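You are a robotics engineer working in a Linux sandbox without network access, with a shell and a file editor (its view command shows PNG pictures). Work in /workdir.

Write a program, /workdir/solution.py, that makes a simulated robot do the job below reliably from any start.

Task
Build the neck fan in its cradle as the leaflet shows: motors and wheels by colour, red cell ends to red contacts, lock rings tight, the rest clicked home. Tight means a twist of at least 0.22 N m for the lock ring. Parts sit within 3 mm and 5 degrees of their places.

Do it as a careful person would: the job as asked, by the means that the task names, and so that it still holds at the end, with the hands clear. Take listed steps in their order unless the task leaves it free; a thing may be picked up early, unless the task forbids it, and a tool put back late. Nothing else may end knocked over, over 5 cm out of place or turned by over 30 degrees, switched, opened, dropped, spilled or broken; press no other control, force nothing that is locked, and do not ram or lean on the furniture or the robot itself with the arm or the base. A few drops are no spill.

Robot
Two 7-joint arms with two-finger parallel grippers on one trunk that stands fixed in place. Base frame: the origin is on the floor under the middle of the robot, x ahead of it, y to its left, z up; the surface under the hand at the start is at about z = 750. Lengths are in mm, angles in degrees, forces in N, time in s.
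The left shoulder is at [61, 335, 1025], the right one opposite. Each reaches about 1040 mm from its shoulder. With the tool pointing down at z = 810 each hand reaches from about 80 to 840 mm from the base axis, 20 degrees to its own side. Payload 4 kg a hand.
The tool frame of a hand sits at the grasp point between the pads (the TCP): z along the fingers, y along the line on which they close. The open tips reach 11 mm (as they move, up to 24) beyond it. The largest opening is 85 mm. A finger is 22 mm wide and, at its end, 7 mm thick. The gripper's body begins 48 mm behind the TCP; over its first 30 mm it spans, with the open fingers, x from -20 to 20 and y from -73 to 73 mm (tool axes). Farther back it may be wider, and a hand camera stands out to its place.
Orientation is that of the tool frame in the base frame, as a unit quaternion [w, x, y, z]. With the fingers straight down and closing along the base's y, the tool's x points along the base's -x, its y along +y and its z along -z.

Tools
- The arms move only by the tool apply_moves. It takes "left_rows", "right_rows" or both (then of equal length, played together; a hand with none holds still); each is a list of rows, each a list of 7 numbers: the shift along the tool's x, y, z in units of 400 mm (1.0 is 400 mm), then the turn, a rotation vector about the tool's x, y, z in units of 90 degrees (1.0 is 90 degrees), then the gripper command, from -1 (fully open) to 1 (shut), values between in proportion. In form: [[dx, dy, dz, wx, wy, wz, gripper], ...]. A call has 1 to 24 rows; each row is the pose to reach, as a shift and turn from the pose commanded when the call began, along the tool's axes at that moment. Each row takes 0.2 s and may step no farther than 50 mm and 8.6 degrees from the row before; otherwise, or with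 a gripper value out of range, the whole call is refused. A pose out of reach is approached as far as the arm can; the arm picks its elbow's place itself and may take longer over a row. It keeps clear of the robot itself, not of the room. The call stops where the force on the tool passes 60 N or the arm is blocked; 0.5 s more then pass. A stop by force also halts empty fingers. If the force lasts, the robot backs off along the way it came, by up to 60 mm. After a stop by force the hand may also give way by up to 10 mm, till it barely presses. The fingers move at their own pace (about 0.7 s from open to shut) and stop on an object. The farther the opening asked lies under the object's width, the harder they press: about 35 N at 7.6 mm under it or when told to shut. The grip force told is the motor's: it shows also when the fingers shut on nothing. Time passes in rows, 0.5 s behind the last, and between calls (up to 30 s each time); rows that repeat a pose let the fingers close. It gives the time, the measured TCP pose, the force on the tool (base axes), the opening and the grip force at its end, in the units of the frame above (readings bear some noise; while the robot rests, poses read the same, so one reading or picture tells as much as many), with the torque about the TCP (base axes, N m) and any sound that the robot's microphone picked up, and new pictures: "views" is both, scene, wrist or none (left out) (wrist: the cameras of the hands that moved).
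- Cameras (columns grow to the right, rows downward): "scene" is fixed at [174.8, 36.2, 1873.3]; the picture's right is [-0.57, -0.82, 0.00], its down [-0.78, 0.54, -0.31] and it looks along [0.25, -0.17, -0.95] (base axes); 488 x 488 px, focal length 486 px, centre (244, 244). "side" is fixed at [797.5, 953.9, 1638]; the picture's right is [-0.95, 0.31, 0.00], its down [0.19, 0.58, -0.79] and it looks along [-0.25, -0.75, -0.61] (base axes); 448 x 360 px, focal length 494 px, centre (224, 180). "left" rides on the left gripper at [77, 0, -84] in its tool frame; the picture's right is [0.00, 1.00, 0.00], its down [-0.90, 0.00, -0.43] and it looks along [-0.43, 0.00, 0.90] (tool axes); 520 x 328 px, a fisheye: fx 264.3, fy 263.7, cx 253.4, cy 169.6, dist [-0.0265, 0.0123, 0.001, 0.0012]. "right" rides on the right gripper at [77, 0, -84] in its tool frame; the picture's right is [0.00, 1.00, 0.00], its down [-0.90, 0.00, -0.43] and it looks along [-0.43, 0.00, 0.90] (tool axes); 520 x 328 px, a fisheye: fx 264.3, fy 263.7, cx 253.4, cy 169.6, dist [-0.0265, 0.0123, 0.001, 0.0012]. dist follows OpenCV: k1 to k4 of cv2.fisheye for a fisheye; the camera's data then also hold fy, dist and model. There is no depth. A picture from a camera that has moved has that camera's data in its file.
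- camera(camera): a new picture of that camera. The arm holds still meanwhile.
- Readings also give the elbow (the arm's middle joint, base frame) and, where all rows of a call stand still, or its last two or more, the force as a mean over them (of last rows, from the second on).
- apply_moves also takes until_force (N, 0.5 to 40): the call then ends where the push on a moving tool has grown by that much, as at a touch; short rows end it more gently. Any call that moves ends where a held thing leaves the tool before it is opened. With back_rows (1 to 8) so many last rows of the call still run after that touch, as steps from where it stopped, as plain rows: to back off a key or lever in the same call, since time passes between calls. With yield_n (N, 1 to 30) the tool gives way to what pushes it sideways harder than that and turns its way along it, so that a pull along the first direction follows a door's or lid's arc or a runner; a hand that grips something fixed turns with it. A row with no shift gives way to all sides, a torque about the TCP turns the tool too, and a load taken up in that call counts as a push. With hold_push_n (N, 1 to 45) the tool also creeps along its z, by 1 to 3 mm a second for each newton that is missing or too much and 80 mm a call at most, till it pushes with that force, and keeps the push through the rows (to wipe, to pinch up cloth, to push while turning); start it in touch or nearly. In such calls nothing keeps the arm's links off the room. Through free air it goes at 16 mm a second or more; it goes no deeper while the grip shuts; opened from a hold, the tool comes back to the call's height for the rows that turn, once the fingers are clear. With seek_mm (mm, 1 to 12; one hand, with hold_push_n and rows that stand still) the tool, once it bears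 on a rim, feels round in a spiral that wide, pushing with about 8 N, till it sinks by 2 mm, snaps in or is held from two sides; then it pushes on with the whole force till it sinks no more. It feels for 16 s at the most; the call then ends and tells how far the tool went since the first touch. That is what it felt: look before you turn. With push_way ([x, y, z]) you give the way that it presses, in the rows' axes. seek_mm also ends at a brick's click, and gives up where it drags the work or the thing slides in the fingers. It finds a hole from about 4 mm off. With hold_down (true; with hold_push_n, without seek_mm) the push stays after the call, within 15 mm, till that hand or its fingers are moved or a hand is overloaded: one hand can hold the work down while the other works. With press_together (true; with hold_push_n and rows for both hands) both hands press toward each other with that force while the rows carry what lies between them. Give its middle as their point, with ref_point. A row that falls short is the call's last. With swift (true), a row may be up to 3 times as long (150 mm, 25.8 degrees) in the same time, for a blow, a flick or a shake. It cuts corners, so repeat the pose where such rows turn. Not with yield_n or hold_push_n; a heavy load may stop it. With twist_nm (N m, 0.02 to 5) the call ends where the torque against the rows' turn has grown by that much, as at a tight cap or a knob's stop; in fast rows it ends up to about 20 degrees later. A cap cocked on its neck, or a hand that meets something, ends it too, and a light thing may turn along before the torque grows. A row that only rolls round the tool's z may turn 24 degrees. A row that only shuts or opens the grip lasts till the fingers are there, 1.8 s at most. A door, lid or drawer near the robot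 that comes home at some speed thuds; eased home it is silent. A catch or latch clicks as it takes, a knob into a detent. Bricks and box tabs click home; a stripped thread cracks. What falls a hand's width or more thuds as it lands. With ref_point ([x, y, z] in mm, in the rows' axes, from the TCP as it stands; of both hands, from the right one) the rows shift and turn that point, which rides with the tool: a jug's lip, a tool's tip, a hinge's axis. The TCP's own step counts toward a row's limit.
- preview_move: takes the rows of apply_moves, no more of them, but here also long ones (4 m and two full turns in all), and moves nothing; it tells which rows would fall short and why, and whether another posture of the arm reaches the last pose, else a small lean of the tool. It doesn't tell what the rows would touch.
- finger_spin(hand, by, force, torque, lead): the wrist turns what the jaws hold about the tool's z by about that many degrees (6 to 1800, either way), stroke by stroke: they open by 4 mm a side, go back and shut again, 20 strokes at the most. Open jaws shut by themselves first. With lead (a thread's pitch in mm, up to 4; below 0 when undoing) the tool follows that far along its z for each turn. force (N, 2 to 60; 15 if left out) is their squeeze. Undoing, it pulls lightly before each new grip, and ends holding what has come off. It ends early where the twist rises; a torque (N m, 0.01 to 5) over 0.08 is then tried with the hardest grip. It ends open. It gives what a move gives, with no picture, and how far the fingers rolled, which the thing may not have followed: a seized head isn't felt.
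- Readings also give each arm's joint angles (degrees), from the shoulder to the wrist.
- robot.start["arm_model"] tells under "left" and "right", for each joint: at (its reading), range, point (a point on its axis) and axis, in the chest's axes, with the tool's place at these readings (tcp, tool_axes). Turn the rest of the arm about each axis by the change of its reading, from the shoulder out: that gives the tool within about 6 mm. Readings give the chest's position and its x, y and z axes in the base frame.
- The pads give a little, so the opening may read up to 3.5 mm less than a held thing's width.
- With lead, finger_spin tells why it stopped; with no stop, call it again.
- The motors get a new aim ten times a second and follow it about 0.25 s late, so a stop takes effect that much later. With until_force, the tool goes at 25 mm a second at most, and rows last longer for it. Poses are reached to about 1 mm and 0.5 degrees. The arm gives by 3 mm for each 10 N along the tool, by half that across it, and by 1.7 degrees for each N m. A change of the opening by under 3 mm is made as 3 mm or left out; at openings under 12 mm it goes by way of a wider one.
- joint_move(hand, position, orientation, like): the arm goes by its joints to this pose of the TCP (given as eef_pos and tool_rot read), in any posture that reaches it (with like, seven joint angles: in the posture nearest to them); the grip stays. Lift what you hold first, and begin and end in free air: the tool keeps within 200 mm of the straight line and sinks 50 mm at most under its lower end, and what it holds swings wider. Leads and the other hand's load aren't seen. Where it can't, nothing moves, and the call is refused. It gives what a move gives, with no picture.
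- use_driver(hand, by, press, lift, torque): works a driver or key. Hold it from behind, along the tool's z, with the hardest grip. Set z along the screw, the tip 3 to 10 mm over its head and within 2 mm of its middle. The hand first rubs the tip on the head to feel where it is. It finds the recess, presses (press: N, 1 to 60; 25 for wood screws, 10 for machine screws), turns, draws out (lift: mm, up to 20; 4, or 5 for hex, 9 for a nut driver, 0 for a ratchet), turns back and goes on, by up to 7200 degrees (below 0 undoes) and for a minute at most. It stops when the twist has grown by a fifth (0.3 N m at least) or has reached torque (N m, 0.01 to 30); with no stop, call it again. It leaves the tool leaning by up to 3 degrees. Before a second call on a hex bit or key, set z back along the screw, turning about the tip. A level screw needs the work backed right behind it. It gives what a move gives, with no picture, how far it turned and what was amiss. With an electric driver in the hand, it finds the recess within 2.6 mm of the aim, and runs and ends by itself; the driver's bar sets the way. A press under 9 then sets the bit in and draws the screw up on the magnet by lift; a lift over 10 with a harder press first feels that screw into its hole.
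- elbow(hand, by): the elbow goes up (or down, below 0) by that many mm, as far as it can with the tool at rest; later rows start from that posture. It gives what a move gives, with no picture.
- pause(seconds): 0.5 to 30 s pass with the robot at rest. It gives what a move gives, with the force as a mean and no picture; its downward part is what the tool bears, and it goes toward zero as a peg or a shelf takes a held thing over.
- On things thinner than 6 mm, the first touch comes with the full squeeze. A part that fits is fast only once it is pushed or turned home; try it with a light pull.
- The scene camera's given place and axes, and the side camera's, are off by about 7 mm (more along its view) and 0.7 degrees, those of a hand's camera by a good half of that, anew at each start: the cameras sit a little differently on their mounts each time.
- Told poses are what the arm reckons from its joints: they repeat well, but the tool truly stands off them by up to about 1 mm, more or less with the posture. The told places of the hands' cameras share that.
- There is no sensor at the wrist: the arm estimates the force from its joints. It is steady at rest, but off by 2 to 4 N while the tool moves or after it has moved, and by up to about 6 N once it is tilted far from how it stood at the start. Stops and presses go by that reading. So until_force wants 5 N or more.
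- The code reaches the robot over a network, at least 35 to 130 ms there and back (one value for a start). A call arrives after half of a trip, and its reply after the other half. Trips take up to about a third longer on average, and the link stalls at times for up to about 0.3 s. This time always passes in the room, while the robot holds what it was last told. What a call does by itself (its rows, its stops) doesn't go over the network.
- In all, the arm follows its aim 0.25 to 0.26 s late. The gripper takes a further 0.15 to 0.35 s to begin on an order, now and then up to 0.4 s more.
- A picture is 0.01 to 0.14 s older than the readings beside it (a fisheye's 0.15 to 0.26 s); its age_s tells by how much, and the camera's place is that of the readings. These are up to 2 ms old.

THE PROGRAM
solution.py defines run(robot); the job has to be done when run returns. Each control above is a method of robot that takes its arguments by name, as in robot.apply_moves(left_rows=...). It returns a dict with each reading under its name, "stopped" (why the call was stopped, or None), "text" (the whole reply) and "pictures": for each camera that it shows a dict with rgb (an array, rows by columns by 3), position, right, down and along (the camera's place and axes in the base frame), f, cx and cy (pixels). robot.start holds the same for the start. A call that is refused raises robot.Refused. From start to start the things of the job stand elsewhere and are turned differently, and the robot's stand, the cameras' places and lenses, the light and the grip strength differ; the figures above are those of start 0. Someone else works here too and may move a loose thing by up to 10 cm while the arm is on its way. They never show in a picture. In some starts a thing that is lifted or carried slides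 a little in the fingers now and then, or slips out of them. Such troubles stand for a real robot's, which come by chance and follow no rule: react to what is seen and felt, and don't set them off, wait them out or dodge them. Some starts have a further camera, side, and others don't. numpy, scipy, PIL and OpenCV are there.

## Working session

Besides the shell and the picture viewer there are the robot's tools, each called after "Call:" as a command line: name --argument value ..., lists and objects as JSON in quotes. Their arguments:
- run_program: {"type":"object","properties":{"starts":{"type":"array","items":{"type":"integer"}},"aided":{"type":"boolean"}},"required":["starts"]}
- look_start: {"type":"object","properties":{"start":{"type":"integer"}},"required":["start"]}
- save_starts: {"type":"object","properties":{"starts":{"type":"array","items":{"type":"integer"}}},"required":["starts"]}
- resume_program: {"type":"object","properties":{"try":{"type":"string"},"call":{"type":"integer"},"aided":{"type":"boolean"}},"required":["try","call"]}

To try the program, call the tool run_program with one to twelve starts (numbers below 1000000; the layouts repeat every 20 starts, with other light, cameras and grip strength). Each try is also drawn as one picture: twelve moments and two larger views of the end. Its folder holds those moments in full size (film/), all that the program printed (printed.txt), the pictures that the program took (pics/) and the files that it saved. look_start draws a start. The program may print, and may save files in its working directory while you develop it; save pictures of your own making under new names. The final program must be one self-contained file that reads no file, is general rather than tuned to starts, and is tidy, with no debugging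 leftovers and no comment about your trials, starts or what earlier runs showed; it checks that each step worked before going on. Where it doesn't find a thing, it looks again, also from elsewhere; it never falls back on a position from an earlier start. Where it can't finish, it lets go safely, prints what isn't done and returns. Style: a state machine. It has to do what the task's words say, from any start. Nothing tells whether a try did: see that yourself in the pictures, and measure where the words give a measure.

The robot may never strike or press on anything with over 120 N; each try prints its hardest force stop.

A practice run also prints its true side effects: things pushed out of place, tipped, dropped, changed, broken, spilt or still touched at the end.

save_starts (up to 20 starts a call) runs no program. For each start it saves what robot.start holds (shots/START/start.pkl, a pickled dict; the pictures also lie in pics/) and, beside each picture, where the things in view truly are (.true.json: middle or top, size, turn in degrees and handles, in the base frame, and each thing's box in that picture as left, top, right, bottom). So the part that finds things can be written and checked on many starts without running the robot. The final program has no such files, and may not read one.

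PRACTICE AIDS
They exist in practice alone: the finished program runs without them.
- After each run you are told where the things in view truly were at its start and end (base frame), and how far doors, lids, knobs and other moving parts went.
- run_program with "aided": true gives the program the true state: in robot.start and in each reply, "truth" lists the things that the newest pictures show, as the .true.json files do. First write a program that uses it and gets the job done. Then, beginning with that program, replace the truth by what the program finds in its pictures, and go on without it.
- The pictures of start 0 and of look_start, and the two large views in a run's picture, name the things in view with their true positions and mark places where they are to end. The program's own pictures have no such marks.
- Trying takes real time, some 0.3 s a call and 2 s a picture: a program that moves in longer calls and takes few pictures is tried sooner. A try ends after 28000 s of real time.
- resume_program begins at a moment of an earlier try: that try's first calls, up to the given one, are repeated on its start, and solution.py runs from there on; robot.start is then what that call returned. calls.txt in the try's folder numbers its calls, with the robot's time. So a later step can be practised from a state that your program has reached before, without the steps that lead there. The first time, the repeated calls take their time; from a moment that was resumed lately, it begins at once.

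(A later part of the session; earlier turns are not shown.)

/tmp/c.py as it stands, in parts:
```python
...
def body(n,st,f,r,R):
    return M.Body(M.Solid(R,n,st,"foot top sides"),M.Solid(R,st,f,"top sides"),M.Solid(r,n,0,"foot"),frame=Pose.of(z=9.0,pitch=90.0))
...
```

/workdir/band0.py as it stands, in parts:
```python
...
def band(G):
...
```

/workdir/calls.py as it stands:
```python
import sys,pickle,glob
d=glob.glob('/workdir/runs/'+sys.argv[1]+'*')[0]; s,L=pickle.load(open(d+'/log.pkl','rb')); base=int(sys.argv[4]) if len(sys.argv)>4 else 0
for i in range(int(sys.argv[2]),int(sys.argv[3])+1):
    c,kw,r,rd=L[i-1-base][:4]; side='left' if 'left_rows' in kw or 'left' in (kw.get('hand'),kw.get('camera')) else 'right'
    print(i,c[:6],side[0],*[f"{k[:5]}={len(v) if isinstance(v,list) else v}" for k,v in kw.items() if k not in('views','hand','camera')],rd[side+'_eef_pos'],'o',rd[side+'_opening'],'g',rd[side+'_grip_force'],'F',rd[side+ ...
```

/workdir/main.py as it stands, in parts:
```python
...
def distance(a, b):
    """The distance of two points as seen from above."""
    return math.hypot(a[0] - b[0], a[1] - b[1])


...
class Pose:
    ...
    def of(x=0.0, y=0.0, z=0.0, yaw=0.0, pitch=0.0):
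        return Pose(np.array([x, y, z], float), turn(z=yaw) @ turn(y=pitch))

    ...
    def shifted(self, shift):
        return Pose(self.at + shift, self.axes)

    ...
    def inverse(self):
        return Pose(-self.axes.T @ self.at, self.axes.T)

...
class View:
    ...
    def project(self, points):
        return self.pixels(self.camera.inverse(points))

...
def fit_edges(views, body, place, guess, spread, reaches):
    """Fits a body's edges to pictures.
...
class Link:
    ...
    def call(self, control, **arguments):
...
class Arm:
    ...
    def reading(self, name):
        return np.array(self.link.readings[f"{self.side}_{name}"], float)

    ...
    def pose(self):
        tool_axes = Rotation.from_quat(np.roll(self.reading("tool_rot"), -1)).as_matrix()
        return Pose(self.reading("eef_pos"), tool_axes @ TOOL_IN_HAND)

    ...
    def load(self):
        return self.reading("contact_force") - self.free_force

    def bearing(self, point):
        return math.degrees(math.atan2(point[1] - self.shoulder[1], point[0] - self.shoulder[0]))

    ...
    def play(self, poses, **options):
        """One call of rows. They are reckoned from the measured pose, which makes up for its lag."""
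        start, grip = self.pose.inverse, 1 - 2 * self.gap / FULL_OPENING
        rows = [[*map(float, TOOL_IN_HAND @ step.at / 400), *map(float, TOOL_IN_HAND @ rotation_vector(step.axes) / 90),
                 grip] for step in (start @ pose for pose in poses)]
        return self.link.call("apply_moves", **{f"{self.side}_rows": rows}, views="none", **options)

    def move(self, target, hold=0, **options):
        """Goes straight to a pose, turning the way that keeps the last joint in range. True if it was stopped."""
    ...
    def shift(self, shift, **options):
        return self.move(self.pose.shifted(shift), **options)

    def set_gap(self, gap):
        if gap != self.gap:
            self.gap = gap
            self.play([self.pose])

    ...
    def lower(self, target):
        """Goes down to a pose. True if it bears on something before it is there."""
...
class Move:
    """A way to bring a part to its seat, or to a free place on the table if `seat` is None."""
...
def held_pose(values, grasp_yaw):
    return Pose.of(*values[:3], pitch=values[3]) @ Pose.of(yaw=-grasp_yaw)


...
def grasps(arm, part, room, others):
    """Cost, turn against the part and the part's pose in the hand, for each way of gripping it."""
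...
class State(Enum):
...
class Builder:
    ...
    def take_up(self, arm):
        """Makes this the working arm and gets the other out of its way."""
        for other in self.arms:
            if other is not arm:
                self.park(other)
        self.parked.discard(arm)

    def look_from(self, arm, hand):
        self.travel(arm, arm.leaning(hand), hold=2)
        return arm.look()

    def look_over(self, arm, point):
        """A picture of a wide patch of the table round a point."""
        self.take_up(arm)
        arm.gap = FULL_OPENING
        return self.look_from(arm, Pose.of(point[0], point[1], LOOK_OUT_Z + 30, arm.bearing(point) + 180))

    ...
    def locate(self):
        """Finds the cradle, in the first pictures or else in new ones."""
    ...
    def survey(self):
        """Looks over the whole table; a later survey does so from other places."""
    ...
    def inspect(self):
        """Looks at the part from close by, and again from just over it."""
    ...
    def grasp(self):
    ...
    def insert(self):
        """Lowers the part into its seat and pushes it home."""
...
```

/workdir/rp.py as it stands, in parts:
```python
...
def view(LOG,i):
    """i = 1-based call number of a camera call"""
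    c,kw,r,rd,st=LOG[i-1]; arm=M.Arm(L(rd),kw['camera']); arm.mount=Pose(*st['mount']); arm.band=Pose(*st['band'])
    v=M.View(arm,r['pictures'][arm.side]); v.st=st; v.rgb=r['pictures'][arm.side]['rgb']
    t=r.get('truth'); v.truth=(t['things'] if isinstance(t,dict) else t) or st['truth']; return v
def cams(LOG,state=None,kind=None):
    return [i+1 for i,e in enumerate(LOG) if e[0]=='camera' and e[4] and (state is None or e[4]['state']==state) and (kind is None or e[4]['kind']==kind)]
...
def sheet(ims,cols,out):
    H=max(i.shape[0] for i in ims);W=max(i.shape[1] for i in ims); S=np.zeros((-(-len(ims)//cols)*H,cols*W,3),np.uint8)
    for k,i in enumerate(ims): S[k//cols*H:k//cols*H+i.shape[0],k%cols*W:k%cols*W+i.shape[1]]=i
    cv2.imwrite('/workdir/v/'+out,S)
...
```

```bash
cd /workdir; python summ.py 021 022 018 2>&1 | cut -c1-170 | head -120
```

```text
## 021_start23 The neck fan is built. cpu 14.50
 = cell (blue side) right cost 2.62 from [570, -409, 750, 107]
    held fit moved [0.39, 0.11, -2.14] q 0.85 TRUE moved [0.6, 0.5, -2.2] tilt 5
## 021_start25 Not done: cell (red side), cell (blue side), arm cover (red side), arm cover (blue side),  cpu 15.53
 = RELAY blue wheel left cost 1.88 from [515, 295, 750, -0]
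    search #148 t=179
 = RELAY blue wheel left cost 1.88 from [463, 317, 750, -0]
    set_down #162 t=198
 = intake grille (red side) left cost 1.43 from [367, 255, 750, -0]
    held fit moved [1.64, -0.2, -2.18] q 0.87 TRUE moved [-0.4, -0.2, 0.8] tilt 0
    stir 3.50
 = intake grille (blue side) right cost 3.59 from [287, -306, 750, -0]
    held fit moved [1.78, 0.1, -2.89] q 0.72 TRUE moved [-0.4, 0.3, -0.3] tilt 0
    stir 3.50
 = cell (blue side) right cost 2.58 from [620, -272, 750, 180]
    #348 heard: pop
    take_out #348 t=528
## 021_start26 The neck fan is built. cpu 15.76
 = blue wheel (blue side) right cost 1.88 from [464, 149, 750, -0]
    stir 3.50
## 021_start27 The neck fan is built. cpu 16.53
 = intake grille (red side) right cost 0.52 from [365, -78, 750, -0]
    search #172 t=216
## 021_start28 Not done: cell (red side), cell (blue side), arm cover (red side), arm cover (blue side),  cpu 12.72
 = cell (blue side) right cost 1.80 from [596, -225, 750, 177]
    #309 heard: pop
    take_out #309 t=500
## 021_start29 The neck fan is built. cpu 16.19
 = intake grille (blue side) right cost 1.29 from [364, -389, 750, -0]
    held fit moved [-1.74, -0.13, 2.02] q 0.78 TRUE moved [-1.5, -0.5, 0.4] tilt 0
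    touch [0.39, -0.34, 4.0] SEEK [1.7, 2.2, -3.1] stopped in row 3 (right hand): it sank and bears agai
## 022_start30 Not done: lock ring (red side), lock ring (blue side), cell (red side), cell (blue side),  cpu 11.36
 = lock ring (red side) left cost 1.38 from [629, 262, 750, -0]
    held fit moved [2.63, 0.07, -0.52] q 0.51 TRUE moved [0.1, -0.5, 7.3] tilt 0
    #242 fingers rolled: 900.0
    #243 fingers rolled: 770.0
    take_out #257 t=423
## 022_start31 The neck fan is built. cpu 13.30
 = intake grille (red side) left cost 1.41 from [486, 462, 750, -0]
    touch [-0.04, -1.14, 2.79] SEEK [1.0, 1.5, -2.9] stopped in row 3 (left hand): it sank and bears again
## 022_start32 The neck fan is built. cpu 13.29
 = red wheel (red side) right cost 0.49 from [411, -219, 750, -0]
    stir 3.50
 = arm cover (blue side) right cost 1.86 from [383, -140, 750, 20]
    held fit moved [-0.11, -0.14, -4.76] q 0.81 TRUE moved [-0.9, -0.2, -4.5] tilt 0
## 022_start33 The neck fan is built. cpu 13.70
 = arm cover (red side) left cost 1.54 from [546, 421, 750, 160]
    held fit moved [-0.07, -0.05, -3.88] q 0.69 TRUE moved [0.1, 0.2, -3.7] tilt 0
 = switch board (nape) left cost 1.50 from [392, 428, 750, 46]
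    held fit moved [1.09, 0.02, -2.9] q 0.81 TRUE moved [-0.4, 1.1, -1.0] tilt 0
    touch [-0.01, 0.11, 9.6] SEEK [-1.2, -1.8, -9.4] stopped in row 3 (left hand): it sank and bears aga
 = switch cover (nape) right cost 2.08 from [439, -431, 750, 133]
    held fit moved [0.3, -0.06, -2.36] q 0.86 TRUE moved [-0.3, 0.9, -3.0] tilt 0
## 022_start34 The neck fan is built. cpu 13.61
 = arm cover (red side) left cost 1.55 from [364, 152, 750, 107]
    held fit moved [-0.44, 0.03, -5.7] q 0.70 TRUE moved [0.7, -0.6, -4.6] tilt 1
 = switch board (nape) left cost 1.45 from [641, 218, 750, 10]
    held fit moved [0.97, -0.13, -1.66] q 0.57 TRUE moved [-0.8, -0.6, 0.7] tilt 0
## 022_start35 Not done: intake grille (red side), lock ring (red side), lock ring (blue side), cell (red cpu 13.51
 = RELAY blue wheel left cost 1.31 from [452, 273, 750, -0]
    search #150 t=174
 = RELAY blue wheel left cost 1.31 from [405, 308, 750, -0]
    set_down #164 t=192
 = intake grille (red side) left cost 3.20 from [280, 264, 750, -0]
    #238 stopped in row 8 (left hand): the held thing left the tool; the commanded pose is now the measured one
    search #239 t=280
 = intake grille (red side) right cost 0.49 from [370, -39, 750, -0]
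    opening 56.90 held None
    opening 57.10 held None
    opening 57.10 held None
    opening 57.10 held None
    opening 56.90 held None
    opening 56.90 held None
## 022_start36 The neck fan is built. cpu 13.37
 = red motor (red side) right cost 0.48 from [408, -97, 750, -0]
    search #53 t=81
 = intake grille (blue side) right cost 1.61 from [578, -267, 750, -0]
    held fit moved [-0.61, -0.25, 0.01] q 0.70 TRUE moved [-2.2, -0.7, 1.0] tilt 1
 = switch board (nape) left cost 1.34 from [320, 216, 750, 159]
    held fit moved [0.48, -0.05, -1.77] q 0.78 TRUE moved [-0.8, -0.1, -0.9] tilt 0
## 022_start37 Not done: switch board (nape), switch cover (nape) cpu 13.25
 = switch board (nape) left cost 1.73 from [460, 169, 750, 28]
    held fit moved [-2.24, -0.49, 3.69] q 0.67 TRUE moved [-0.1, -1.0, 0.7] tilt 0
    touch [-0.09, -0.62, 14.75] SEEK [-7.9, 2.1, -1.0]
    take_out #414 t=624
## 018_start19 Not done: intake grille (red side), intake grille (blue side), lock ring (red side), lock  cpu 12.83
 = red motor (red side) right cost 0.47 from [302, -95, 750, -0]
    #63 stopped in row 1 (right hand): the force on the tool changed by as much as was asked; the commanded pose now l
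    #65 stopped in row 1 (right hand): the force on the tool changed by as much as was asked; the commanded pose now l
    #78 stopped in row 1 (right hand): the force on the tool changed by as much as was asked; the commanded pose now l
 = blue motor (blue side) right cost 1.24 from [361, 116, 750, -0]
    search #83 t=113
 = blue motor (blue side) right cost 1.24 from [363, 120, 750, -0]
    #99 stopped in row 1 (right hand): the force on the tool changed by as much as was asked; the commanded pose now l
 = red wheel (red side) right cost 0.47 from [376, -156, 750, -0]
    #128 stopped in row 1 (right hand): the force on the tool changed by as much as was asked; the commanded pose now l
    #135 stopped in row 1 (right hand): the force on the tool changed by as much as was asked; the commanded pose now l
 = blue wheel (blue side) right cost 2.06 from [391, 238, 750, -0]
    #159 heard: snap stopped in row 1 (right hand): the force on the tool changed by as much as was asked; the commanded pose now l
    #166 stopped in row 1 (right hand): the force on the tool changed by as much as was asked; the commanded pose now l
 = intake grille (red side) left cost 1.19 from [469, 404, 750, -0]
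    #180 stopped in row 8 (left hand): the held thing left the tool; the commanded pose is now the measured one
    search #181 t=224
 = intake grille (red side) left cost 1.19 from [474, 272, 750, -0]
    opening 57.20 held None
    fit 2 [476.76, 271.76, 750.0, -0.0, 0.0] q 0.49 TRUE [476.0, 272.0, 759.0] y68.0 t180 z[750.0, 768.0]
    opening 57.20 held None
    fit 2 [473.51, 272.08, 750.0, -0.0, 0.0] q 0.47 TRUE [476.0, 272.0, 759.0] y68.0 t180 z[750.0, 768.0]
    opening 57.20 held None
    opening 57.20 held None
    fit 2 [474.55, 272.95, 750.0, 0.0, -0.0] q 0.50 TRUE [476.0, 271.0, 759.0] y68.0 t180 z[750.0, 768.0]
    opening 57.20 held None
    opening 57.20 held None
```

```bash
cd /workdir; python calls.py 022_start30 229 257 | cut -c1-200; python - <<'E'
import pickle
s,L=pickle.load(open('/workdir/runs/022_start30/log.pkl','rb'))
for i in (242,243): print([l[:230] for l in L[i-1][2]['text'].split('\n') if not l.startswith(('right','chest','left_joint','left_elbow'))])
print([k for k in pickle.load(open('/workdir/runs/022_start30/states.pkl','rb')) if 215<k[0]<260])
E
grep -n -A22 'lock ring (red' runs/022_start30/trace.txt | cut -c1-150 | tail -22
```

```text
229 apply_ l left_=1 until=7.0 [629.4, 261.3, 774.7] o 72.0 g 0.1 F [-1.3, -0.1, -0.2] 
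230 apply_ l left_=1 [629.4, 261.3, 774.7] o 57.6 g 40.7 F [-1.3, -0.1, -0.2] 
231 apply_ l left_=2 [628.8, 261.4, 839.4] o 57.1 g 39.3 F [-2.3, -0.9, -0.9] 
232 apply_ l left_=13 [482.7, -125.4, 839.6] o 57.1 g 39.5 F [0.0, 0.9, -0.2] 
233 camera l [482.7, -125.4, 839.6] o 57.1 g 39.5 F [0.0, 0.9, -0.2] 
234 apply_ l left_=1 until=7.0 [487.5, -124.6, 826.1] o 57.1 g 40.2 F [-2.3, -3.0, 0.0] 
235 apply_ l left_=1 until=7.0 [486.7, -125.5, 821.6] o 57.1 g 39.7 F [-3.2, -1.2, -0.3] 
236 apply_ l left_=1 until=7.0 [486.2, -125.6, 816.7] o 57.1 g 39.3 F [1.2, -0.9, -1.9] 
237 apply_ l left_=1 until=7.0 [486.1, -125.2, 807.9] o 57.1 g 39.6 F [-0.7, 0.0, 1.3] stopped in row 1 (left hand): the force on th
238 apply_ l left_=1 [486.0, -125.3, 807.9] o 57.1 g 39.9 F [-1.3, 0.6, 3.9] 
239 apply_ l left_=1 [486.1, -125.3, 807.9] o 57.1 g 39.5 F [-0.9, 0.2, 3.1] 
240 apply_ l left_=1 [485.7, -125.0, 807.4] o 68.4 g 0.0 F [-0.7, -0.7, 0.3] 
241 apply_ l left_=1 [483.0, -125.7, 809.0] o 68.4 g 0.1 F [-0.4, -0.8, -1.4] 
242 finger l by=900 torqu=0.45 lead=2.5 [481.7, -123.8, 808.6] o 71.5 g 0.0 F [2.4, -0.3, 1.2] 
243 finger l by=900 torqu=0.45 lead=2.5 [481.6, -124.2, 806.9] o 71.5 g 0.0 F [-0.8, -0.9, 2.8] 
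244 apply_ l left_=1 [481.7, -124.2, 806.9] o 68.8 g 0.1 F [-0.8, -0.9, 2.7] 
245 apply_ l left_=20 [481.0, -124.2, 817.9] o 68.8 g 0.0 F [0.2, 1.2, 0.8] 
246 apply_ l left_=20 [481.6, -124.5, 829.1] o 68.8 g 0.1 F [-0.4, 1.4, -1.0] 
247 apply_ l left_=6 [481.9, -123.9, 831.9] o 68.8 g 0.1 F [-0.3, 0.1, -0.1] 
248 apply_ l left_=1 [481.8, -123.7, 831.6] o 48.8 g 0.0 F [-0.6, 0.1, 0.4] 
249 apply_ l left_=1 [481.9, -125.5, 827.5] o 48.8 g 0.1 F [-1.1, 0.7, 0.1] 
250 apply_ l left_=1 until=7.0 [483.1, -124.9, 825.1] o 48.8 g 0.1 F [1.1, -0.5, 1.8] stopped in row 1 (left hand): the force on th
251 apply_ l left_=1 [482.7, -125.7, 824.4] o 48.8 g 0.8 F [2.3, -0.9, 2.7] 
252 apply_ l left_=1 until=7.0 [482.1, -125.6, 824.0] o 48.8 g 0.1 F [-1.7, -0.5, -0.2] stopped in row 1 (left hand): the force on th
253 apply_ l left_=1 [482.2, -125.6, 821.7] o 48.8 g 0.0 F [-0.2, 0.3, 0.8] 
254 apply_ l left_=1 until=7.0 [482.2, -125.4, 819.9] o 48.8 g 0.1 F [-1.9, -0.4, 0.8] stopped in row 1 (left hand): the force on th
255 apply_ l left_=1 [482.3, -125.4, 819.8] o 48.8 g 0.0 F [-2.1, 0.0, 3.0] 
256 apply_ l left_=1 [482.3, -125.4, 819.8] o 48.8 g 0.2 F [-1.7, -0.4, 2.1] 
257 apply_ l left_=1 [482.3, -125.3, 858.8] o 48.8 g 0.1 F [-1.3, 1.1, -0.8] 
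['time_s: 341.1', 'left_eef_pos: [481.7, -123.8, 808.6]', 'left_tool_rot: [0.002, 0.004, 1.0, -0.006]', 'left_contact_force: [2.4, -0.3, 1.2]', 'left_mean force: [2.54, -0.04, 1.06]', 'left_ft_torque: [-0.14, 0.14, -0.18]', 'left_opening: 71.5', 'left_grip_force: 0.0', 'fingers rolled: 900.0', 'strokes: 6']
['time_s: 401.8', 'left_eef_pos: [481.6, -124.2, 806.9]', 'left_tool_rot: [0.001, 0.422, 0.907, -0.009]', 'left_contact_force: [-0.8, -0.9, 2.8]', 'left_mean force: [-0.3, -1.33, 2.63]', 'left_ft_torque: [0.08, -0.27, -0.09]', 'left_opening: 71.5', 'left_grip_force: 0.0', 'fingers rolled: 770.0', 'strokes: 5']
[(221, 'plan'), (221, 'inspect'), (227, 'grasp'), (230, 'carry'), (232, 'align'), (233, 'insert'), (239, 'screw'), (244, 'check'), (257, 'take_out'), (257, 'finish')]
122-inspect #221 t=252
123-  fit 1 [629.09, 261.37, 750.0, 0.0, -0.0] q 0.86 
124-  fit 1 [628.77, 261.32, 750.0, 0.0, -0.0] q 0.86 
125-  fit 2 [628.92, 261.34, 750.0, 0.0, 0.0] q 0.86 TRUE [629.0, 261.0, 758.0] y36.0 t0 z[750.0, 766.0]
126-grasp #227 t=261
127-    descended err [0.48, -0.04, 0.22]
128-  opening 57.60 held [0.63, 0.0, -24.7, -180.0, 0.34]
129-carry #230 t=265
130-align #232 t=269
131-  held fit moved [2.63, 0.07, -0.52] q 0.51 TRUE moved [0.1, -0.5, 7.3] tilt 0
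132-  band [550.12, -29.46, 0.07] 
133-insert #233 t=269
134-    descended err [-0.3, -0.43, -0.59]
135-    touch [-0.48, -0.16, 3.62]
136-screw #239 t=275
137-     #242 fingers rolled: 900.0
138-     #243 fingers rolled: 770.0
139-check #244 t=403
140-    touch [0.06, -0.15, 3.76]
141-take_out #257 t=423
142-finish #257 t=423
143-cpu 11.36
```

```bash
cd /workdir
cat > solution.py <<'E'
import sys; sys.path.insert(0,'/workdir')
import importlib,exp,numpy as np
importlib.reload(exp)
def fn(b,M,say):
    P=M.Pose; L,R=b.arms; UP=M.UP; arm=L; arm.gap=68.
    def st(t): 
        r=b.link.call('camera',camera='left'); tr=[x for x in exp.dev.ST['truth'] if x['name']=='lock ring' or x['name']=='intake grille']
        print(t,arm.pose.at,'o',arm.opening,'F',arm.reading('contact_force'),[(x['centre'],x['yaw'],x['tilt']) for x in tr if abs(x['centre'][0]-482)<10 and abs(x['centre'][1]+125)<10])
    def spin(by):
        r=b.link.call('finger_spin',hand='left',by=by,torque=.45,lead=2.5); print([l[:90] for l in r['text'].split('\n') if l.startswith(('stopped','fingers','heard'))]); arm.gap=68.
    st('start')
    arm.set_gap(0.); st('gripped')
    arm.free_force=arm.reading('contact_force'); arm.shift(-3*UP); st('pressed')
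    spin(300); st('spun')
    arm.set_gap(0.); arm.shift(6*UP); st('lifted'); g=(arm.band@b.move.goal).at
    arm.move(P.of(g[0],g[1],arm.pose.at[2],arm.pose.yaw),hold=2); t=arm.lower(arm.pose.shifted(-12*UP)); st('lowered')
    spin(300); st('spun')
def run(robot): exp.run(robot,('022_start30',239,'screw'),fn)
E
```

```text
(no output)
```

Call:
resume_program --try "022_start30" --call 241 --aided true

```text
start 30: the program ran to its end; ended at 339 s after 17 calls; force stops 0; side effects: none; picture: runs/025_start30/film.png
truly, at the start (base frame, mm): intake grille middle [565.0, -330.0, 759.0], turned -40.0 degrees; intake grille middle [537.0, 251.0, 759.0], turned 106.0 degrees; red motor middle [400.0, -140.0, 761.0], turned 92.0 degrees; blue motor middle [448.0, 187.0, 761.0], turned -134.0 degrees; red blower wheel middle [441.0, -214.0, 761.0], turned -127.0 degrees; blue blower wheel middle [345.0, 111.0, 761.0], turned 147.0 degrees; lock ring middle [727.0, -383.0, 758.0], turned -168.0 degrees; lock ring middle [629.0, 261.0, 758.0], turned 36.0 degrees; battery cell middle [531.0, -211.0, 763.0], turned -90.0 degrees; battery cell middle [640.0, 139.0, 759.0], turned 137.0 degrees; arm cover middle [318.0, -226.0, 759.0], turned -39.0 degrees; arm cover middle [406.0, 397.0, 759.0], turned -103.0 degrees; switch board middle [537.0, 408.0, 764.0], turned -94.0 degrees; switch cover middle [408.0, -529.0, 759.0], turned 77.0 degrees; cell rest middle [560.0, 165.0, 754.0], turned 0.0 degrees; cell rest middle [531.0, -211.0, 754.0], turned 0.0 degrees
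truly, at the end (base frame, mm): intake grille middle [617.0, -125.0, 792.0], turned 35.0 degrees; intake grille middle [481.0, -126.0, 792.0], turned 178.0 degrees; red motor middle [482.0, -125.0, 780.0], turned 106.0 degrees; blue motor middle [618.0, -126.0, 780.0], turned -119.0 degrees; red blower wheel middle [482.0, -125.0, 786.0], turned -97.0 degrees; blue blower wheel middle [618.0, -126.0, 786.0], turned 161.0 degrees; lock ring middle [727.0, -383.0, 758.0], turned -168.0 degrees; lock ring middle [480.0, -122.0, 795.0], turned 157.0 degrees; battery cell middle [531.0, -211.0, 763.0], turned -90.0 degrees; battery cell middle [640.0, 139.0, 759.0], turned 137.0 degrees; arm cover middle [318.0, -226.0, 759.0], turned -39.0 degrees; arm cover middle [406.0, 397.0, 759.0], turned -103.0 degrees; switch board middle [537.0, 408.0, 764.0], turned -94.0 degrees; switch cover middle [408.0, -529.0, 759.0], turned 77.0 degrees; cell rest middle [531.0, -211.0, 754.0], turned 0.0 degrees; neck band middle [550.0, -30.0, 772.0], turned 0.0 degrees
start [ 482.9 -125.6  809.2] o 68.4 F [-0.4 -0.8 -1.4] [([483.0, -125.0, 792.0], 121.0, 0), ([484.0, -126.0, 795.0], 34.0, 14)]
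gripped [ 482.7 -125.8  807.9] o 58.0 F [-1.1  0.1  0.6] [([483.0, -125.0, 792.0], 121.0, 0), ([484.0, -126.0, 795.0], 34.0, 14)]
pressed [ 482.7 -125.8  807.8] o 58.0 F [-2.4  1.4  5.1] [([483.0, -125.0, 792.0], 121.0, 0), ([484.0, -126.0, 795.0], 34.0, 14)]
['fingers rolled: 300.0']
spun [ 481.4 -125.2  808.6] o 72.0 F [ 1.5  0.6 -0.1] [([481.0, -125.0, 792.0], -46.0, 0), ([483.0, -123.0, 796.0], 94.0, 16)]
lifted [ 481.4 -125.1  813.9] o 58.3 F [-2.3 -0.4 -1.4] [([481.0, -125.0, 792.0], -47.0, 0), ([483.0, -123.0, 801.0], 93.0, 16)]
lowered [ 481.6 -125.8  808.2] o 58.3 F [-0.8 -2.1  2.8] [([481.0, -125.0, 792.0], -47.0, 0), ([483.0, -123.0, 795.0], 93.0, 17)]
['fingers rolled: 300.0']
spun [ 481.5 -125.6  809.5] o 72.8 F [ 0.6  1.4 -0.6] [([481.0, -126.0, 792.0], 178.0, 0), ([480.0, -122.0, 795.0], 157.0, 20)]
```

```bash
cd /workdir
cat > t_held.py <<'E'
"""in-hand fit on logged ALIGN views; caches the views in held.pkl"""
import sys,glob,pickle,os,numpy as np,rp,main as M
from main import Pose
def cache(pats):
    out=pickle.load(open('held.pkl','rb')) if os.path.exists('held.pkl') else {}
    for p in pats:
        for d in sorted(glob.glob(f'runs/{p}_*')):
            s,L=pickle.load(open(d+'/log.pkl','rb'))
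            for i in rp.cams(L,'align'):
                c,kw,r,rd,st=L[i-1]; out[d[5:],i]=(c,kw,r,{k:v for k,v in rd.items() if k!='pictures'},st)
    pickle.dump(out,open('held.pkl','wb'))
def views(kind=None):
    for key,e in pickle.load(open('held.pkl','rb')).items():
        if kind and kind not in e[4]['kind']: continue
        v=rp.view([e],1); k=rp.K[v.st['kind']]; held=Pose(*v.st['held']); c=(0,0,{'switch board':14,'cell':9}.get(k.name,k.body.height/2+.2)); p=(v.hand@held)(c); t=rp.true(v,k.name,p)
        yield key,v,k,held,(v.hand.axes.T@(t['centre']-p)),t
if __name__=='__main__': cache(sys.argv[1:])
E
python t_held.py 021 022; cat > /tmp/t1.py <<'E'
import sys; sys.path.insert(0,'/workdir')
import numpy as np,t_held,main as M
from main import Pose
for key,v,k,held,true,t in t_held.views():
    gy=v.st['gy']; place=lambda view,x:view.arm.mount.inverse@M.held_pose(x,gy)
    known=np.array([*held.at,(held@Pose.of(yaw=gy)).pitch])
    firm=M.fit_edges([v],k.body,place,known,(1,.5,.05,.1),(3,2,2))
    scan=[M.fit_edges([v],k.body,place,known+(0,0,z,0),(.3,.4,1,1),(3,2,2)) for z in np.arange(-9,9.1,1.5)]
    best=max(scan,key=lambda f:f[1])
    d=best[0]-known
    if abs(true[2])>1.6 or (best[1]>firm[1]+.02 and abs(d[2])>1.2) or firm[1]<.62: print(key[0][4:],k.name[:12],'true',true.round(1),'firm',(firm[0]-known)[:2].round(1),round(firm[1],2),'scan',d.round(1),round(best[1],2))
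E
python /tmp/t1.py | cut -c1-160
```

```text
start23 cell true [ 0.6  0.5 -1.9] firm [-0.3 -0. ] 0.7 scan [ 0.   0.  -0.3 -0.9] 0.73
start23 arm cover true [0.  0.1 0.4] firm [0.2 0.2] 0.62 scan [ 0.1  0.2  0.7 -0.5] 0.69
start25 lock ring true [-0.4  0.5  0.2] firm [-0.  0.] 0.56 scan [-0.2  0.   0.3  0.1] 0.56
start26 lock ring true [-0.4 -0.2  0.4] firm [ 0.6 -0.1] 0.52 scan [ 0.2 -0.2  0.5 -0.2] 0.55
start28 lock ring true [-0.3  0.5 -0.3] firm [-0.1 -0.1] 0.59 scan [-0.  -0.  -0.1 -0.1] 0.59
start29 blue motor true [-0.4 -0.5  0.5] firm [ 0.6 -0.1] 0.85 scan [-0.2 -0.1  1.5 -0.6] 0.88
start29 lock ring true [-1.3 -0.1 -0.3] firm [-0.4 -0.2] 0.61 scan [-0.2 -0.2 -0.1 -0.3] 0.6
start30 blue motor true [-0.9  0.2  0.3] firm [0.4 0.2] 0.87 scan [-0.2  0.1  1.2 -0.4] 0.89
start30 lock ring true [ 0.1 -0.5  7.3] firm [ 0.8 -0. ] 0.37 scan [-0.2  0.   6.9 -0.7] 0.6
start32 lock ring true [-1.3 -0.1 -0.4] firm [-0.4 -0.1] 0.55 scan [-0.2 -0.1 -0.1 -0.2] 0.54
start32 arm cover true [-0.9 -0.2 -4.5] firm [-0.8  0.7] 0.4 scan [-0.  -0.1 -5.  -0.4] 0.78
start33 lock ring true [-0.1  0.5 -0.1] firm [-0.  -0.1] 0.53 scan [-0.2 -0.1  0.2  0. ] 0.53
start33 arm cover true [ 0.1  0.2 -3.7] firm [-1.3 -0.6] 0.45 scan [ 0.1 -0.  -4.3  0.2] 0.69
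start33 switch board true [-0.4  1.1 -1.8] firm [-0.6  0.1] 0.61 scan [ 0.3  0.  -2.1  0.3] 0.78
start33 switch cover true [-0.3  0.9 -3. ] firm [-1.   0.3] 0.6 scan [-0.  -0.  -1.8 -0.3] 0.87
start34 blue motor true [-0.3 -0.2 -0.3] firm [ 0.3 -0.1] 0.81 scan [-0.3 -0.1  1.4 -0.6] 0.88
start34 lock ring true [-1.  -1.1 -0. ] firm [-0.5 -0.2] 0.5 scan [-0.3 -0.2 -0.1 -0.2] 0.5
start34 arm cover true [ 0.7 -0.6 -4.6] firm [-1.5  0.6] 0.56 scan [-0.2  0.  -5.1  0.1] 0.65
start34 switch board true [-0.8 -0.6 -0.1] firm [0.1 0. ] 0.51 scan [ 0.2 -0.1 -0.5  0.2] 0.54
start36 blue motor true [-0.   0.5  0.5] firm [ 0.4 -0. ] 0.77 scan [-0.2  0.   1.5 -0.8] 0.81
start36 lock ring true [-0.7 -0.8  0.1] firm [ 0.1 -0.2] 0.52 scan [ 0.  -0.2 -0.   0.1] 0.52
start36 switch board true [-0.8 -0.1 -1.7] firm [-0.5 -0. ] 0.67 scan [ 0.3 -0.  -1.6  0.2] 0.77
start37 lock ring true [ 0.3 -0.7  0.2] firm [0.1 0. ] 0.62 scan [-0.2  0.   0.4  0. ] 0.63
start37 arm cover true [ 1.5  0.7 -0.7] firm [0.4 0.2] 0.54 scan [-0.   0.1 -1.1  1.2] 0.67
start37 switch board true [-0.1 -1.  -0.1] firm [ 0.3 -0.1] 0.61 scan [ 0.2 -0.1 -0.   0. ] 0.62
```

```bash
cd /workdir; cat > /tmp/t2.py <<'E'
import sys; sys.path.insert(0,'/workdir')
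import numpy as np,rp,cv2,main as M
from main import Pose
s,L=rp.load(24); cs=rp.cams(L); print(cs)
ims=[]
for i,(name,p) in zip(cs,[('intake grille',(370,-39,759))]*3+[('lock ring',(539,340,758))]*3+[('arm cover',(616,260,759))]*3+[('switch board',(410,483,760))]*3):
    v=rp.view(L,i); t=rp.true(v,name,np.array(p)); print(i,t['centre'],t['yaw'],t['tilt'],t['foot_top_z'])
    c=v.project(np.array(t['centre'],float)); x0,y0=(c-75).round().astype(int)
    ims.append(cv2.warpAffine(np.ascontiguousarray(v.rgb[...,::-1]),np.array([[2,0,-x0*2],[0,2,-y0*2]],float),(300,300),flags=cv2.INTER_CUBIC))
rp.sheet(ims,3,'a.png')
E
python /tmp/t2.py; cat optm.py | head -60
```

```text
[5, 9, 13, 55, 59, 63, 85, 89, 93]
5 [370.0, -39.0, 759.0] -144.0 180 [750.0, 768.0]
9 [370.0, -39.0, 759.0] -144.0 180 [750.0, 768.0]
13 [370.0, -39.0, 759.0] -144.0 180 [750.0, 768.0]
55 [535.0, 339.0, 758.0] 65.0 180 [750.0, 766.0]
59 [535.0, 339.0, 758.0] 65.0 180 [750.0, 766.0]
63 [535.0, 339.0, 758.0] 65.0 180 [750.0, 766.0]
85 [617.0, 271.0, 759.0] -2.0 180 [750.0, 768.0]
89 [617.0, 271.0, 759.0] -2.0 180 [750.0, 768.0]
93 [617.0, 271.0, 759.0] -2.0 180 [750.0, 768.0]
"""optimise part dimensions on logged views"""
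from rp import *
from dataclasses import replace
def data(kind,pat='021_*'):
    D=[]
    for d in sorted(glob.glob('/workdir/runs/'+pat)):
        s,LOG=pickle.load(open(d+'/log.pkl','rb'))
        for a in cams(LOG,'align'):
            if not LOG[a-1][4]['kind'].endswith(kind): continue
            I=[i for i in cams(LOG,'inspect') if i<a][-2:]
            V=[view(LOG,i) for i in I+[a]]
            for v in V: v.colours=None
            D.append(V)
        del LOG
    return D
def fits(body,V,per,loose=False):
    st=V[2].st; p=Pose(*st['pose']); h=Pose(*st['held']); gy=st['gy']
    r1=M.fit_edges(V[:2],body,lambda v,x:v.camera.inverse@Pose.of(*x),[*p.at,p.yaw,p.pitch],[4,4,3 if loose else .01,6 if per else .01,.01],(3,2,2))
    k=np.array([*h.at,(h@Pose.of(yaw=gy)).pitch])
    r2=M.fit_edges(V[2:],body,lambda v,x:v.arm.mount.inverse@M.held_pose(x,gy),k,(2.5,.4,2.5,4) if loose else (1,.5,.05,.1),(3,2,2))
    return r1[0]-[*p.at,p.yaw,p.pitch],r1[1],r2[0]-k,r2[1]
def report(body,D,per):
    for loose in (False,True):
        R=[fits(body,V,per,loose) for V in D]
        print('  loose' if loose else '  firm ','table q %.2f dz %.1f+-%.1f'%(np.mean([r[1] for r in R]),np.mean([r[0][2] for r in R]),np.std([r[0][2] for r in R])),'held q %.2f'%np.mean([r[3] for r in R]),'mean',np.mean([r[2] for r in R],0),'sd',np.std([r[2] for r in R],0))
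def optimise(kind,make,p,per=0):
    D=data(kind); p=np.array(p,float); print(kind,len(D)); report(make(*p),D,per)
    sc=lambda p:np.mean([[r[1],r[3]] for r in (fits(make(*p),V,per) for V in D)]); best=sc(p)
    for st in (.4,.2):
        for k in range(len(p)):
            for sg in (1,-1):
                for n in range(4):
                    q=p.copy(); q[k]+=sg*st; s=sc(q)
                    if s>best+.001: p,best=q,s
                    else: break
                if n: break
    print('  ->',p); report(make(*p),D,per)
S,B=M.Solid,M.Body
if __name__=='__main__':
  for k in sys.argv[1:]:
    if k=='grille': optimise(k,lambda a,b,c,d,e,f:B(S(a,3,b),S(c,0,d,'top bore',e,d-.4),S(f,d-.4,d)),(25,4.2,21.4,17.4,19,6.8))
    if k=='motor': optimise(k,lambda a,b,c,d,e,f,g:B(S(a,g,b,'top foot sides'),S(c,b,d,'top sides'),S(e,d,f)),(8.8,13,7.6,19.5,6,21.2,0))
    if k=='wheel': optimise(k,lambda a,b,c,d,e,f,g,h:B(S(a,h,b,'top foot bore',c,1.5),S(d,0,e),S(f,e,g)),(20.3,10.1,18.2,11.9,20,9.9,22,0))
    if k=='ring': optimise(k,lambda a,b,c,d:B(S(a,d,b,'top foot bore',c)),(28.9,15.3,21.9,0))
    if k=='cell': optimise(k,lambda R,n,st,r:B(S(R,n,st,"foot top sides"),S(R,st,-.6-n,"top sides"),S(r,n,0,"foot"),frame=Pose.of(z=9.0,pitch=90.0)),(9.1,-31.7,23.2,6.3),1)
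    if k=='arm cover': optimise(k,lambda a,b,c,d:B(S((a,b),c,d,'top foot'),S((a-3,14),0,c,'')),(45.6,16.85,5.2,18.3),1)
    if k=='switch cover': optimise(k,lambda a,b,c,d:B(S((a,b),c,d,'top foot'),S((a-3,14),0,c,'')),(33.8,16.85,5.2,18.3),1)
    if k=='board': optimise(k,lambda a,b,c,d,e,f,g,h:B(S((a,b),0,c,'top foot'),S((d,e),c,f),S(g,f,h)),(24.8,10.9,3.2,8.9,8,18.7,5,27),1)
```

View /workdir/v/a.png

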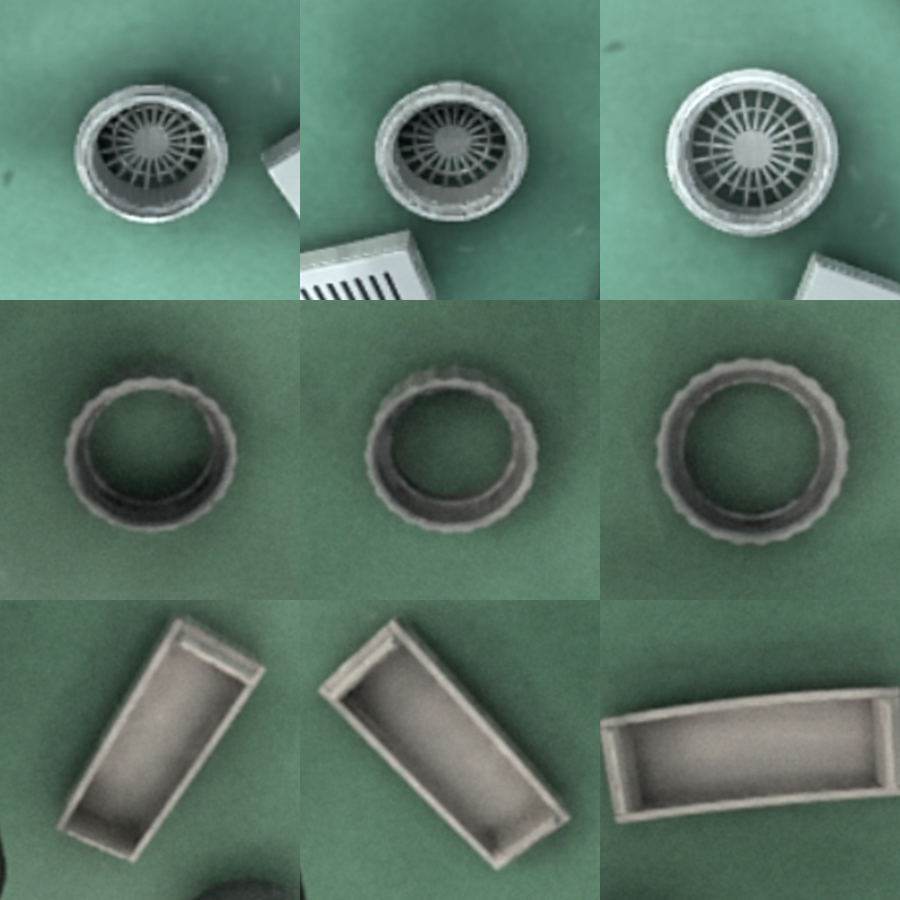

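```bash
cd /workdir; cat > gen.py <<'E'
"""practice data: drops every part in a random way, then takes close views of it (needs aid)"""
import sys; sys.path.insert(0,'/workdir')
import importlib,exp,numpy as np,pickle
importlib.reload(exp); dev=exp.dev
def fn(b,M,say):
    P=M.Pose; UP=M.UP; b.locate(); b.survey(); rng=np.random.default_rng(int(abs(b.parts[0].pose.at[0])*100)); samples=[]; n0=len(dev.LOG)
    def truths(name):
        return [t for t in dev.ST['truth'] if t['name']==dev.NM.get(name,name)]
    def scan():
        b.link.call('camera',camera='scene'); return {(t['name'],tuple(t['centre'])):t for t in dev.ST['truth']}
    parts=list(b.parts); rng.shuffle(parts)
    for n,part in enumerate(parts):
        k=part.kind
        opts=[(c,arm,gy) for arm in b.arms for c,gy,h in M.grasps(arm,part,b.room,b.parts)]
        if not opts: continue
        _,arm,gy=min(opts,key=lambda o:o[0]); b.move=M.Move(0,arm,part,gy,part.pose); b.tries=0
        s=b.inspect()
        if s is M.State.PLAN: s=b.inspect()
        if s is not M.State.GRASP or b.grasp() is not M.State.CARRY: continue
        band=arm.band.at; onband=n%4==3
        if onband: p=band[:2]+rng.uniform(-1,1,2)*(80,110)
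        else:
            p=part.pose.at[:2].copy(); p[0]=np.clip(p[0],380,600)
        pitch=rng.choice([-50,70,70,70]); z=(850 if onband else 815)+rng.uniform(0,40); d=arm.bearing(p)+(105 if pitch>0 else 200)
        try:
            arm.shift((880-arm.pose.at[2])*UP); arm.move(P.of(*p,900,d)); arm.move(P.of(*p,z,d,pitch))
            arm.gap=85.; sg=np.sign(pitch); v=rng.uniform(-12,12,2)
            arm.play([P.of(*(p+v*i),z+4*i,d,pitch-sg*25*max(0,i-2)*(n%2)) for i in range(1,6)],swift=True)
        except M.Dropped: arm.gap=85.
        b.held=None; b.parts.remove(part)
        arm.move(P.of(*p,930,d)); b.link.call('pause',seconds=3)
        v=b.look_over(arm,p); known=[q.pose.at for q in b.parts if q.kind is k]+[s['true']['centre'] for s in samples if s['kind']==k.name]
        c=[t for t in truths(k.name) if all(M.distance(t['centre'],q)>12 for q in known)]
        if not c: print(k.name,'lost'); continue
        t=min(c,key=lambda t:M.distance(t['centre'],p)); c=np.array(t['centre'][:2]); print(k.name[:11],int(M.distance(c,p)),int(t['centre'][2]),t['tilt'],end=' | ')
        if t['centre'][2]<750 or not 230<c[0]<660: continue
        arm=min(b.arms,key=lambda a:abs(M.distance(a.shoulder,c)-450)); b.take_up(arm); arm.gap=85.; q=c+rng.uniform(-6,6,2); calls=[]
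        for tw in (125,235,180):
            b.look_from(arm,P.of(*q,850,arm.bearing(q)+tw)@P.of(x=40*(tw==180))); calls.append(len(dev.LOG))
        t=min(truths(k.name),key=lambda t:M.distance(t['centre'],c)); samples.append(dict(kind=k.name,true=t,point=q,calls=calls))
    n1=len(dev.LOG); b.surveys=0; keep=b.parts; b.survey()
    pickle.dump((samples,n0,n1),open('samples.pkl','wb'))
def run(robot): exp.run(robot,None,fn)
E
printf 'import sys\nsys.path.insert(0,"/workdir")\nimport importlib,gen\nimportlib.reload(gen)\ndef run(robot): gen.run(robot)\n' > solution.py
```

```text
(no output)
```

Call:
run_program --starts '[23]' --aided true

```text
start 23: the program ran to its end; ended at 590 s after 372 calls; force stops 0; side effects: none; picture: runs/026_start23/film.png
truly, at the start (base frame, mm): intake grille middle [752.0, -456.0, 759.0], turned -176.0 degrees; intake grille middle [633.0, 289.0, 759.0], turned 3.0 degrees; red motor middle [420.0, -304.0, 761.0], turned -119.0 degrees; blue motor middle [311.0, -16.0, 761.0], turned -74.0 degrees; red blower wheel middle [435.0, -367.0, 761.0], turned -19.0 degrees; blue blower wheel middle [324.0, 61.0, 761.0], turned -58.0 degrees; lock ring middle [482.0, -456.0, 758.0], turned 134.0 degrees; lock ring middle [529.0, 169.0, 758.0], turned 175.0 degrees; battery cell middle [571.0, -410.0, 761.0], turned -163.0 degrees; battery cell middle [471.0, 44.0, 759.0], turned 74.0 degrees; arm cover middle [770.0, -339.0, 759.0], turned 7.0 degrees; arm cover middle [336.0, -136.0, 759.0], turned -36.0 degrees; switch board middle [627.0, 156.0, 764.0], turned -77.0 degrees; switch cover middle [380.0, -482.0, 759.0], turned -162.0 degrees; cell rest middle [560.0, 65.0, 754.0], turned 0.0 degrees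; cell rest middle [557.0, -362.0, 754.0], turned -23.0 degrees
truly, at the end (base frame, mm): intake grille middle [599.0, -515.0, 759.0], turned 97.0 degrees; intake grille middle [544.0, -248.0, 767.0], turned -136.0 degrees; red motor middle [540.0, -316.0, 759.0], turned -97.0 degrees; blue motor middle [349.0, -130.0, 759.0], turned 5.0 degrees; red blower wheel middle [390.0, -413.0, 765.0], turned -69.0 degrees; blue blower wheel middle [551.0, -133.0, 769.0], turned 95.0 degrees; lock ring middle [480.0, -427.0, 758.0], turned -42.0 degrees; lock ring middle [518.0, 150.0, 758.0], turned 99.0 degrees; battery cell middle [555.0, -470.0, 759.0], turned -13.0 degrees; battery cell middle [440.0, 140.0, 759.0], turned -18.0 degrees; arm cover middle [654.0, -54.0, 779.0], turned 4.0 degrees; arm cover middle [377.0, -211.0, 759.0], turned 23.0 degrees; switch board middle [619.0, 132.0, 762.0], turned 98.0 degrees; switch cover middle [361.0, -543.0, 759.0], turned 79.0 degrees; neck band middle [550.0, -129.0, 772.0], turned 0.0 degrees; cell rest middle [558.0, -362.0, 754.0], turned -23.0 degrees
intake gril 52 759 0 | switch boar 29 762 132 | arm cover 90 779 100 | arm cover 74 759 180 | lock ring 29 758 180 | red motor 121 759 90 | blue wheel 104 769 180 | switch cove 63 759 0 | red wheel 63 765 132 | blue motor 117 759 90 | intake gril 62 767 0 | lock ring 25 758 0 | cell 61 759 112 |
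```

```bash
cd /workdir; ls runs/026_start23; cat solution.py
```

```text
calls.txt
film
film.png
log.pkl
pics
printed.txt
samples.pkl
solution.py
states.pkl
trace.txt
import sys
sys.path.insert(0,"/workdir")
import importlib,gen
importlib.reload(gen)
def run(robot): gen.run(robot)
```

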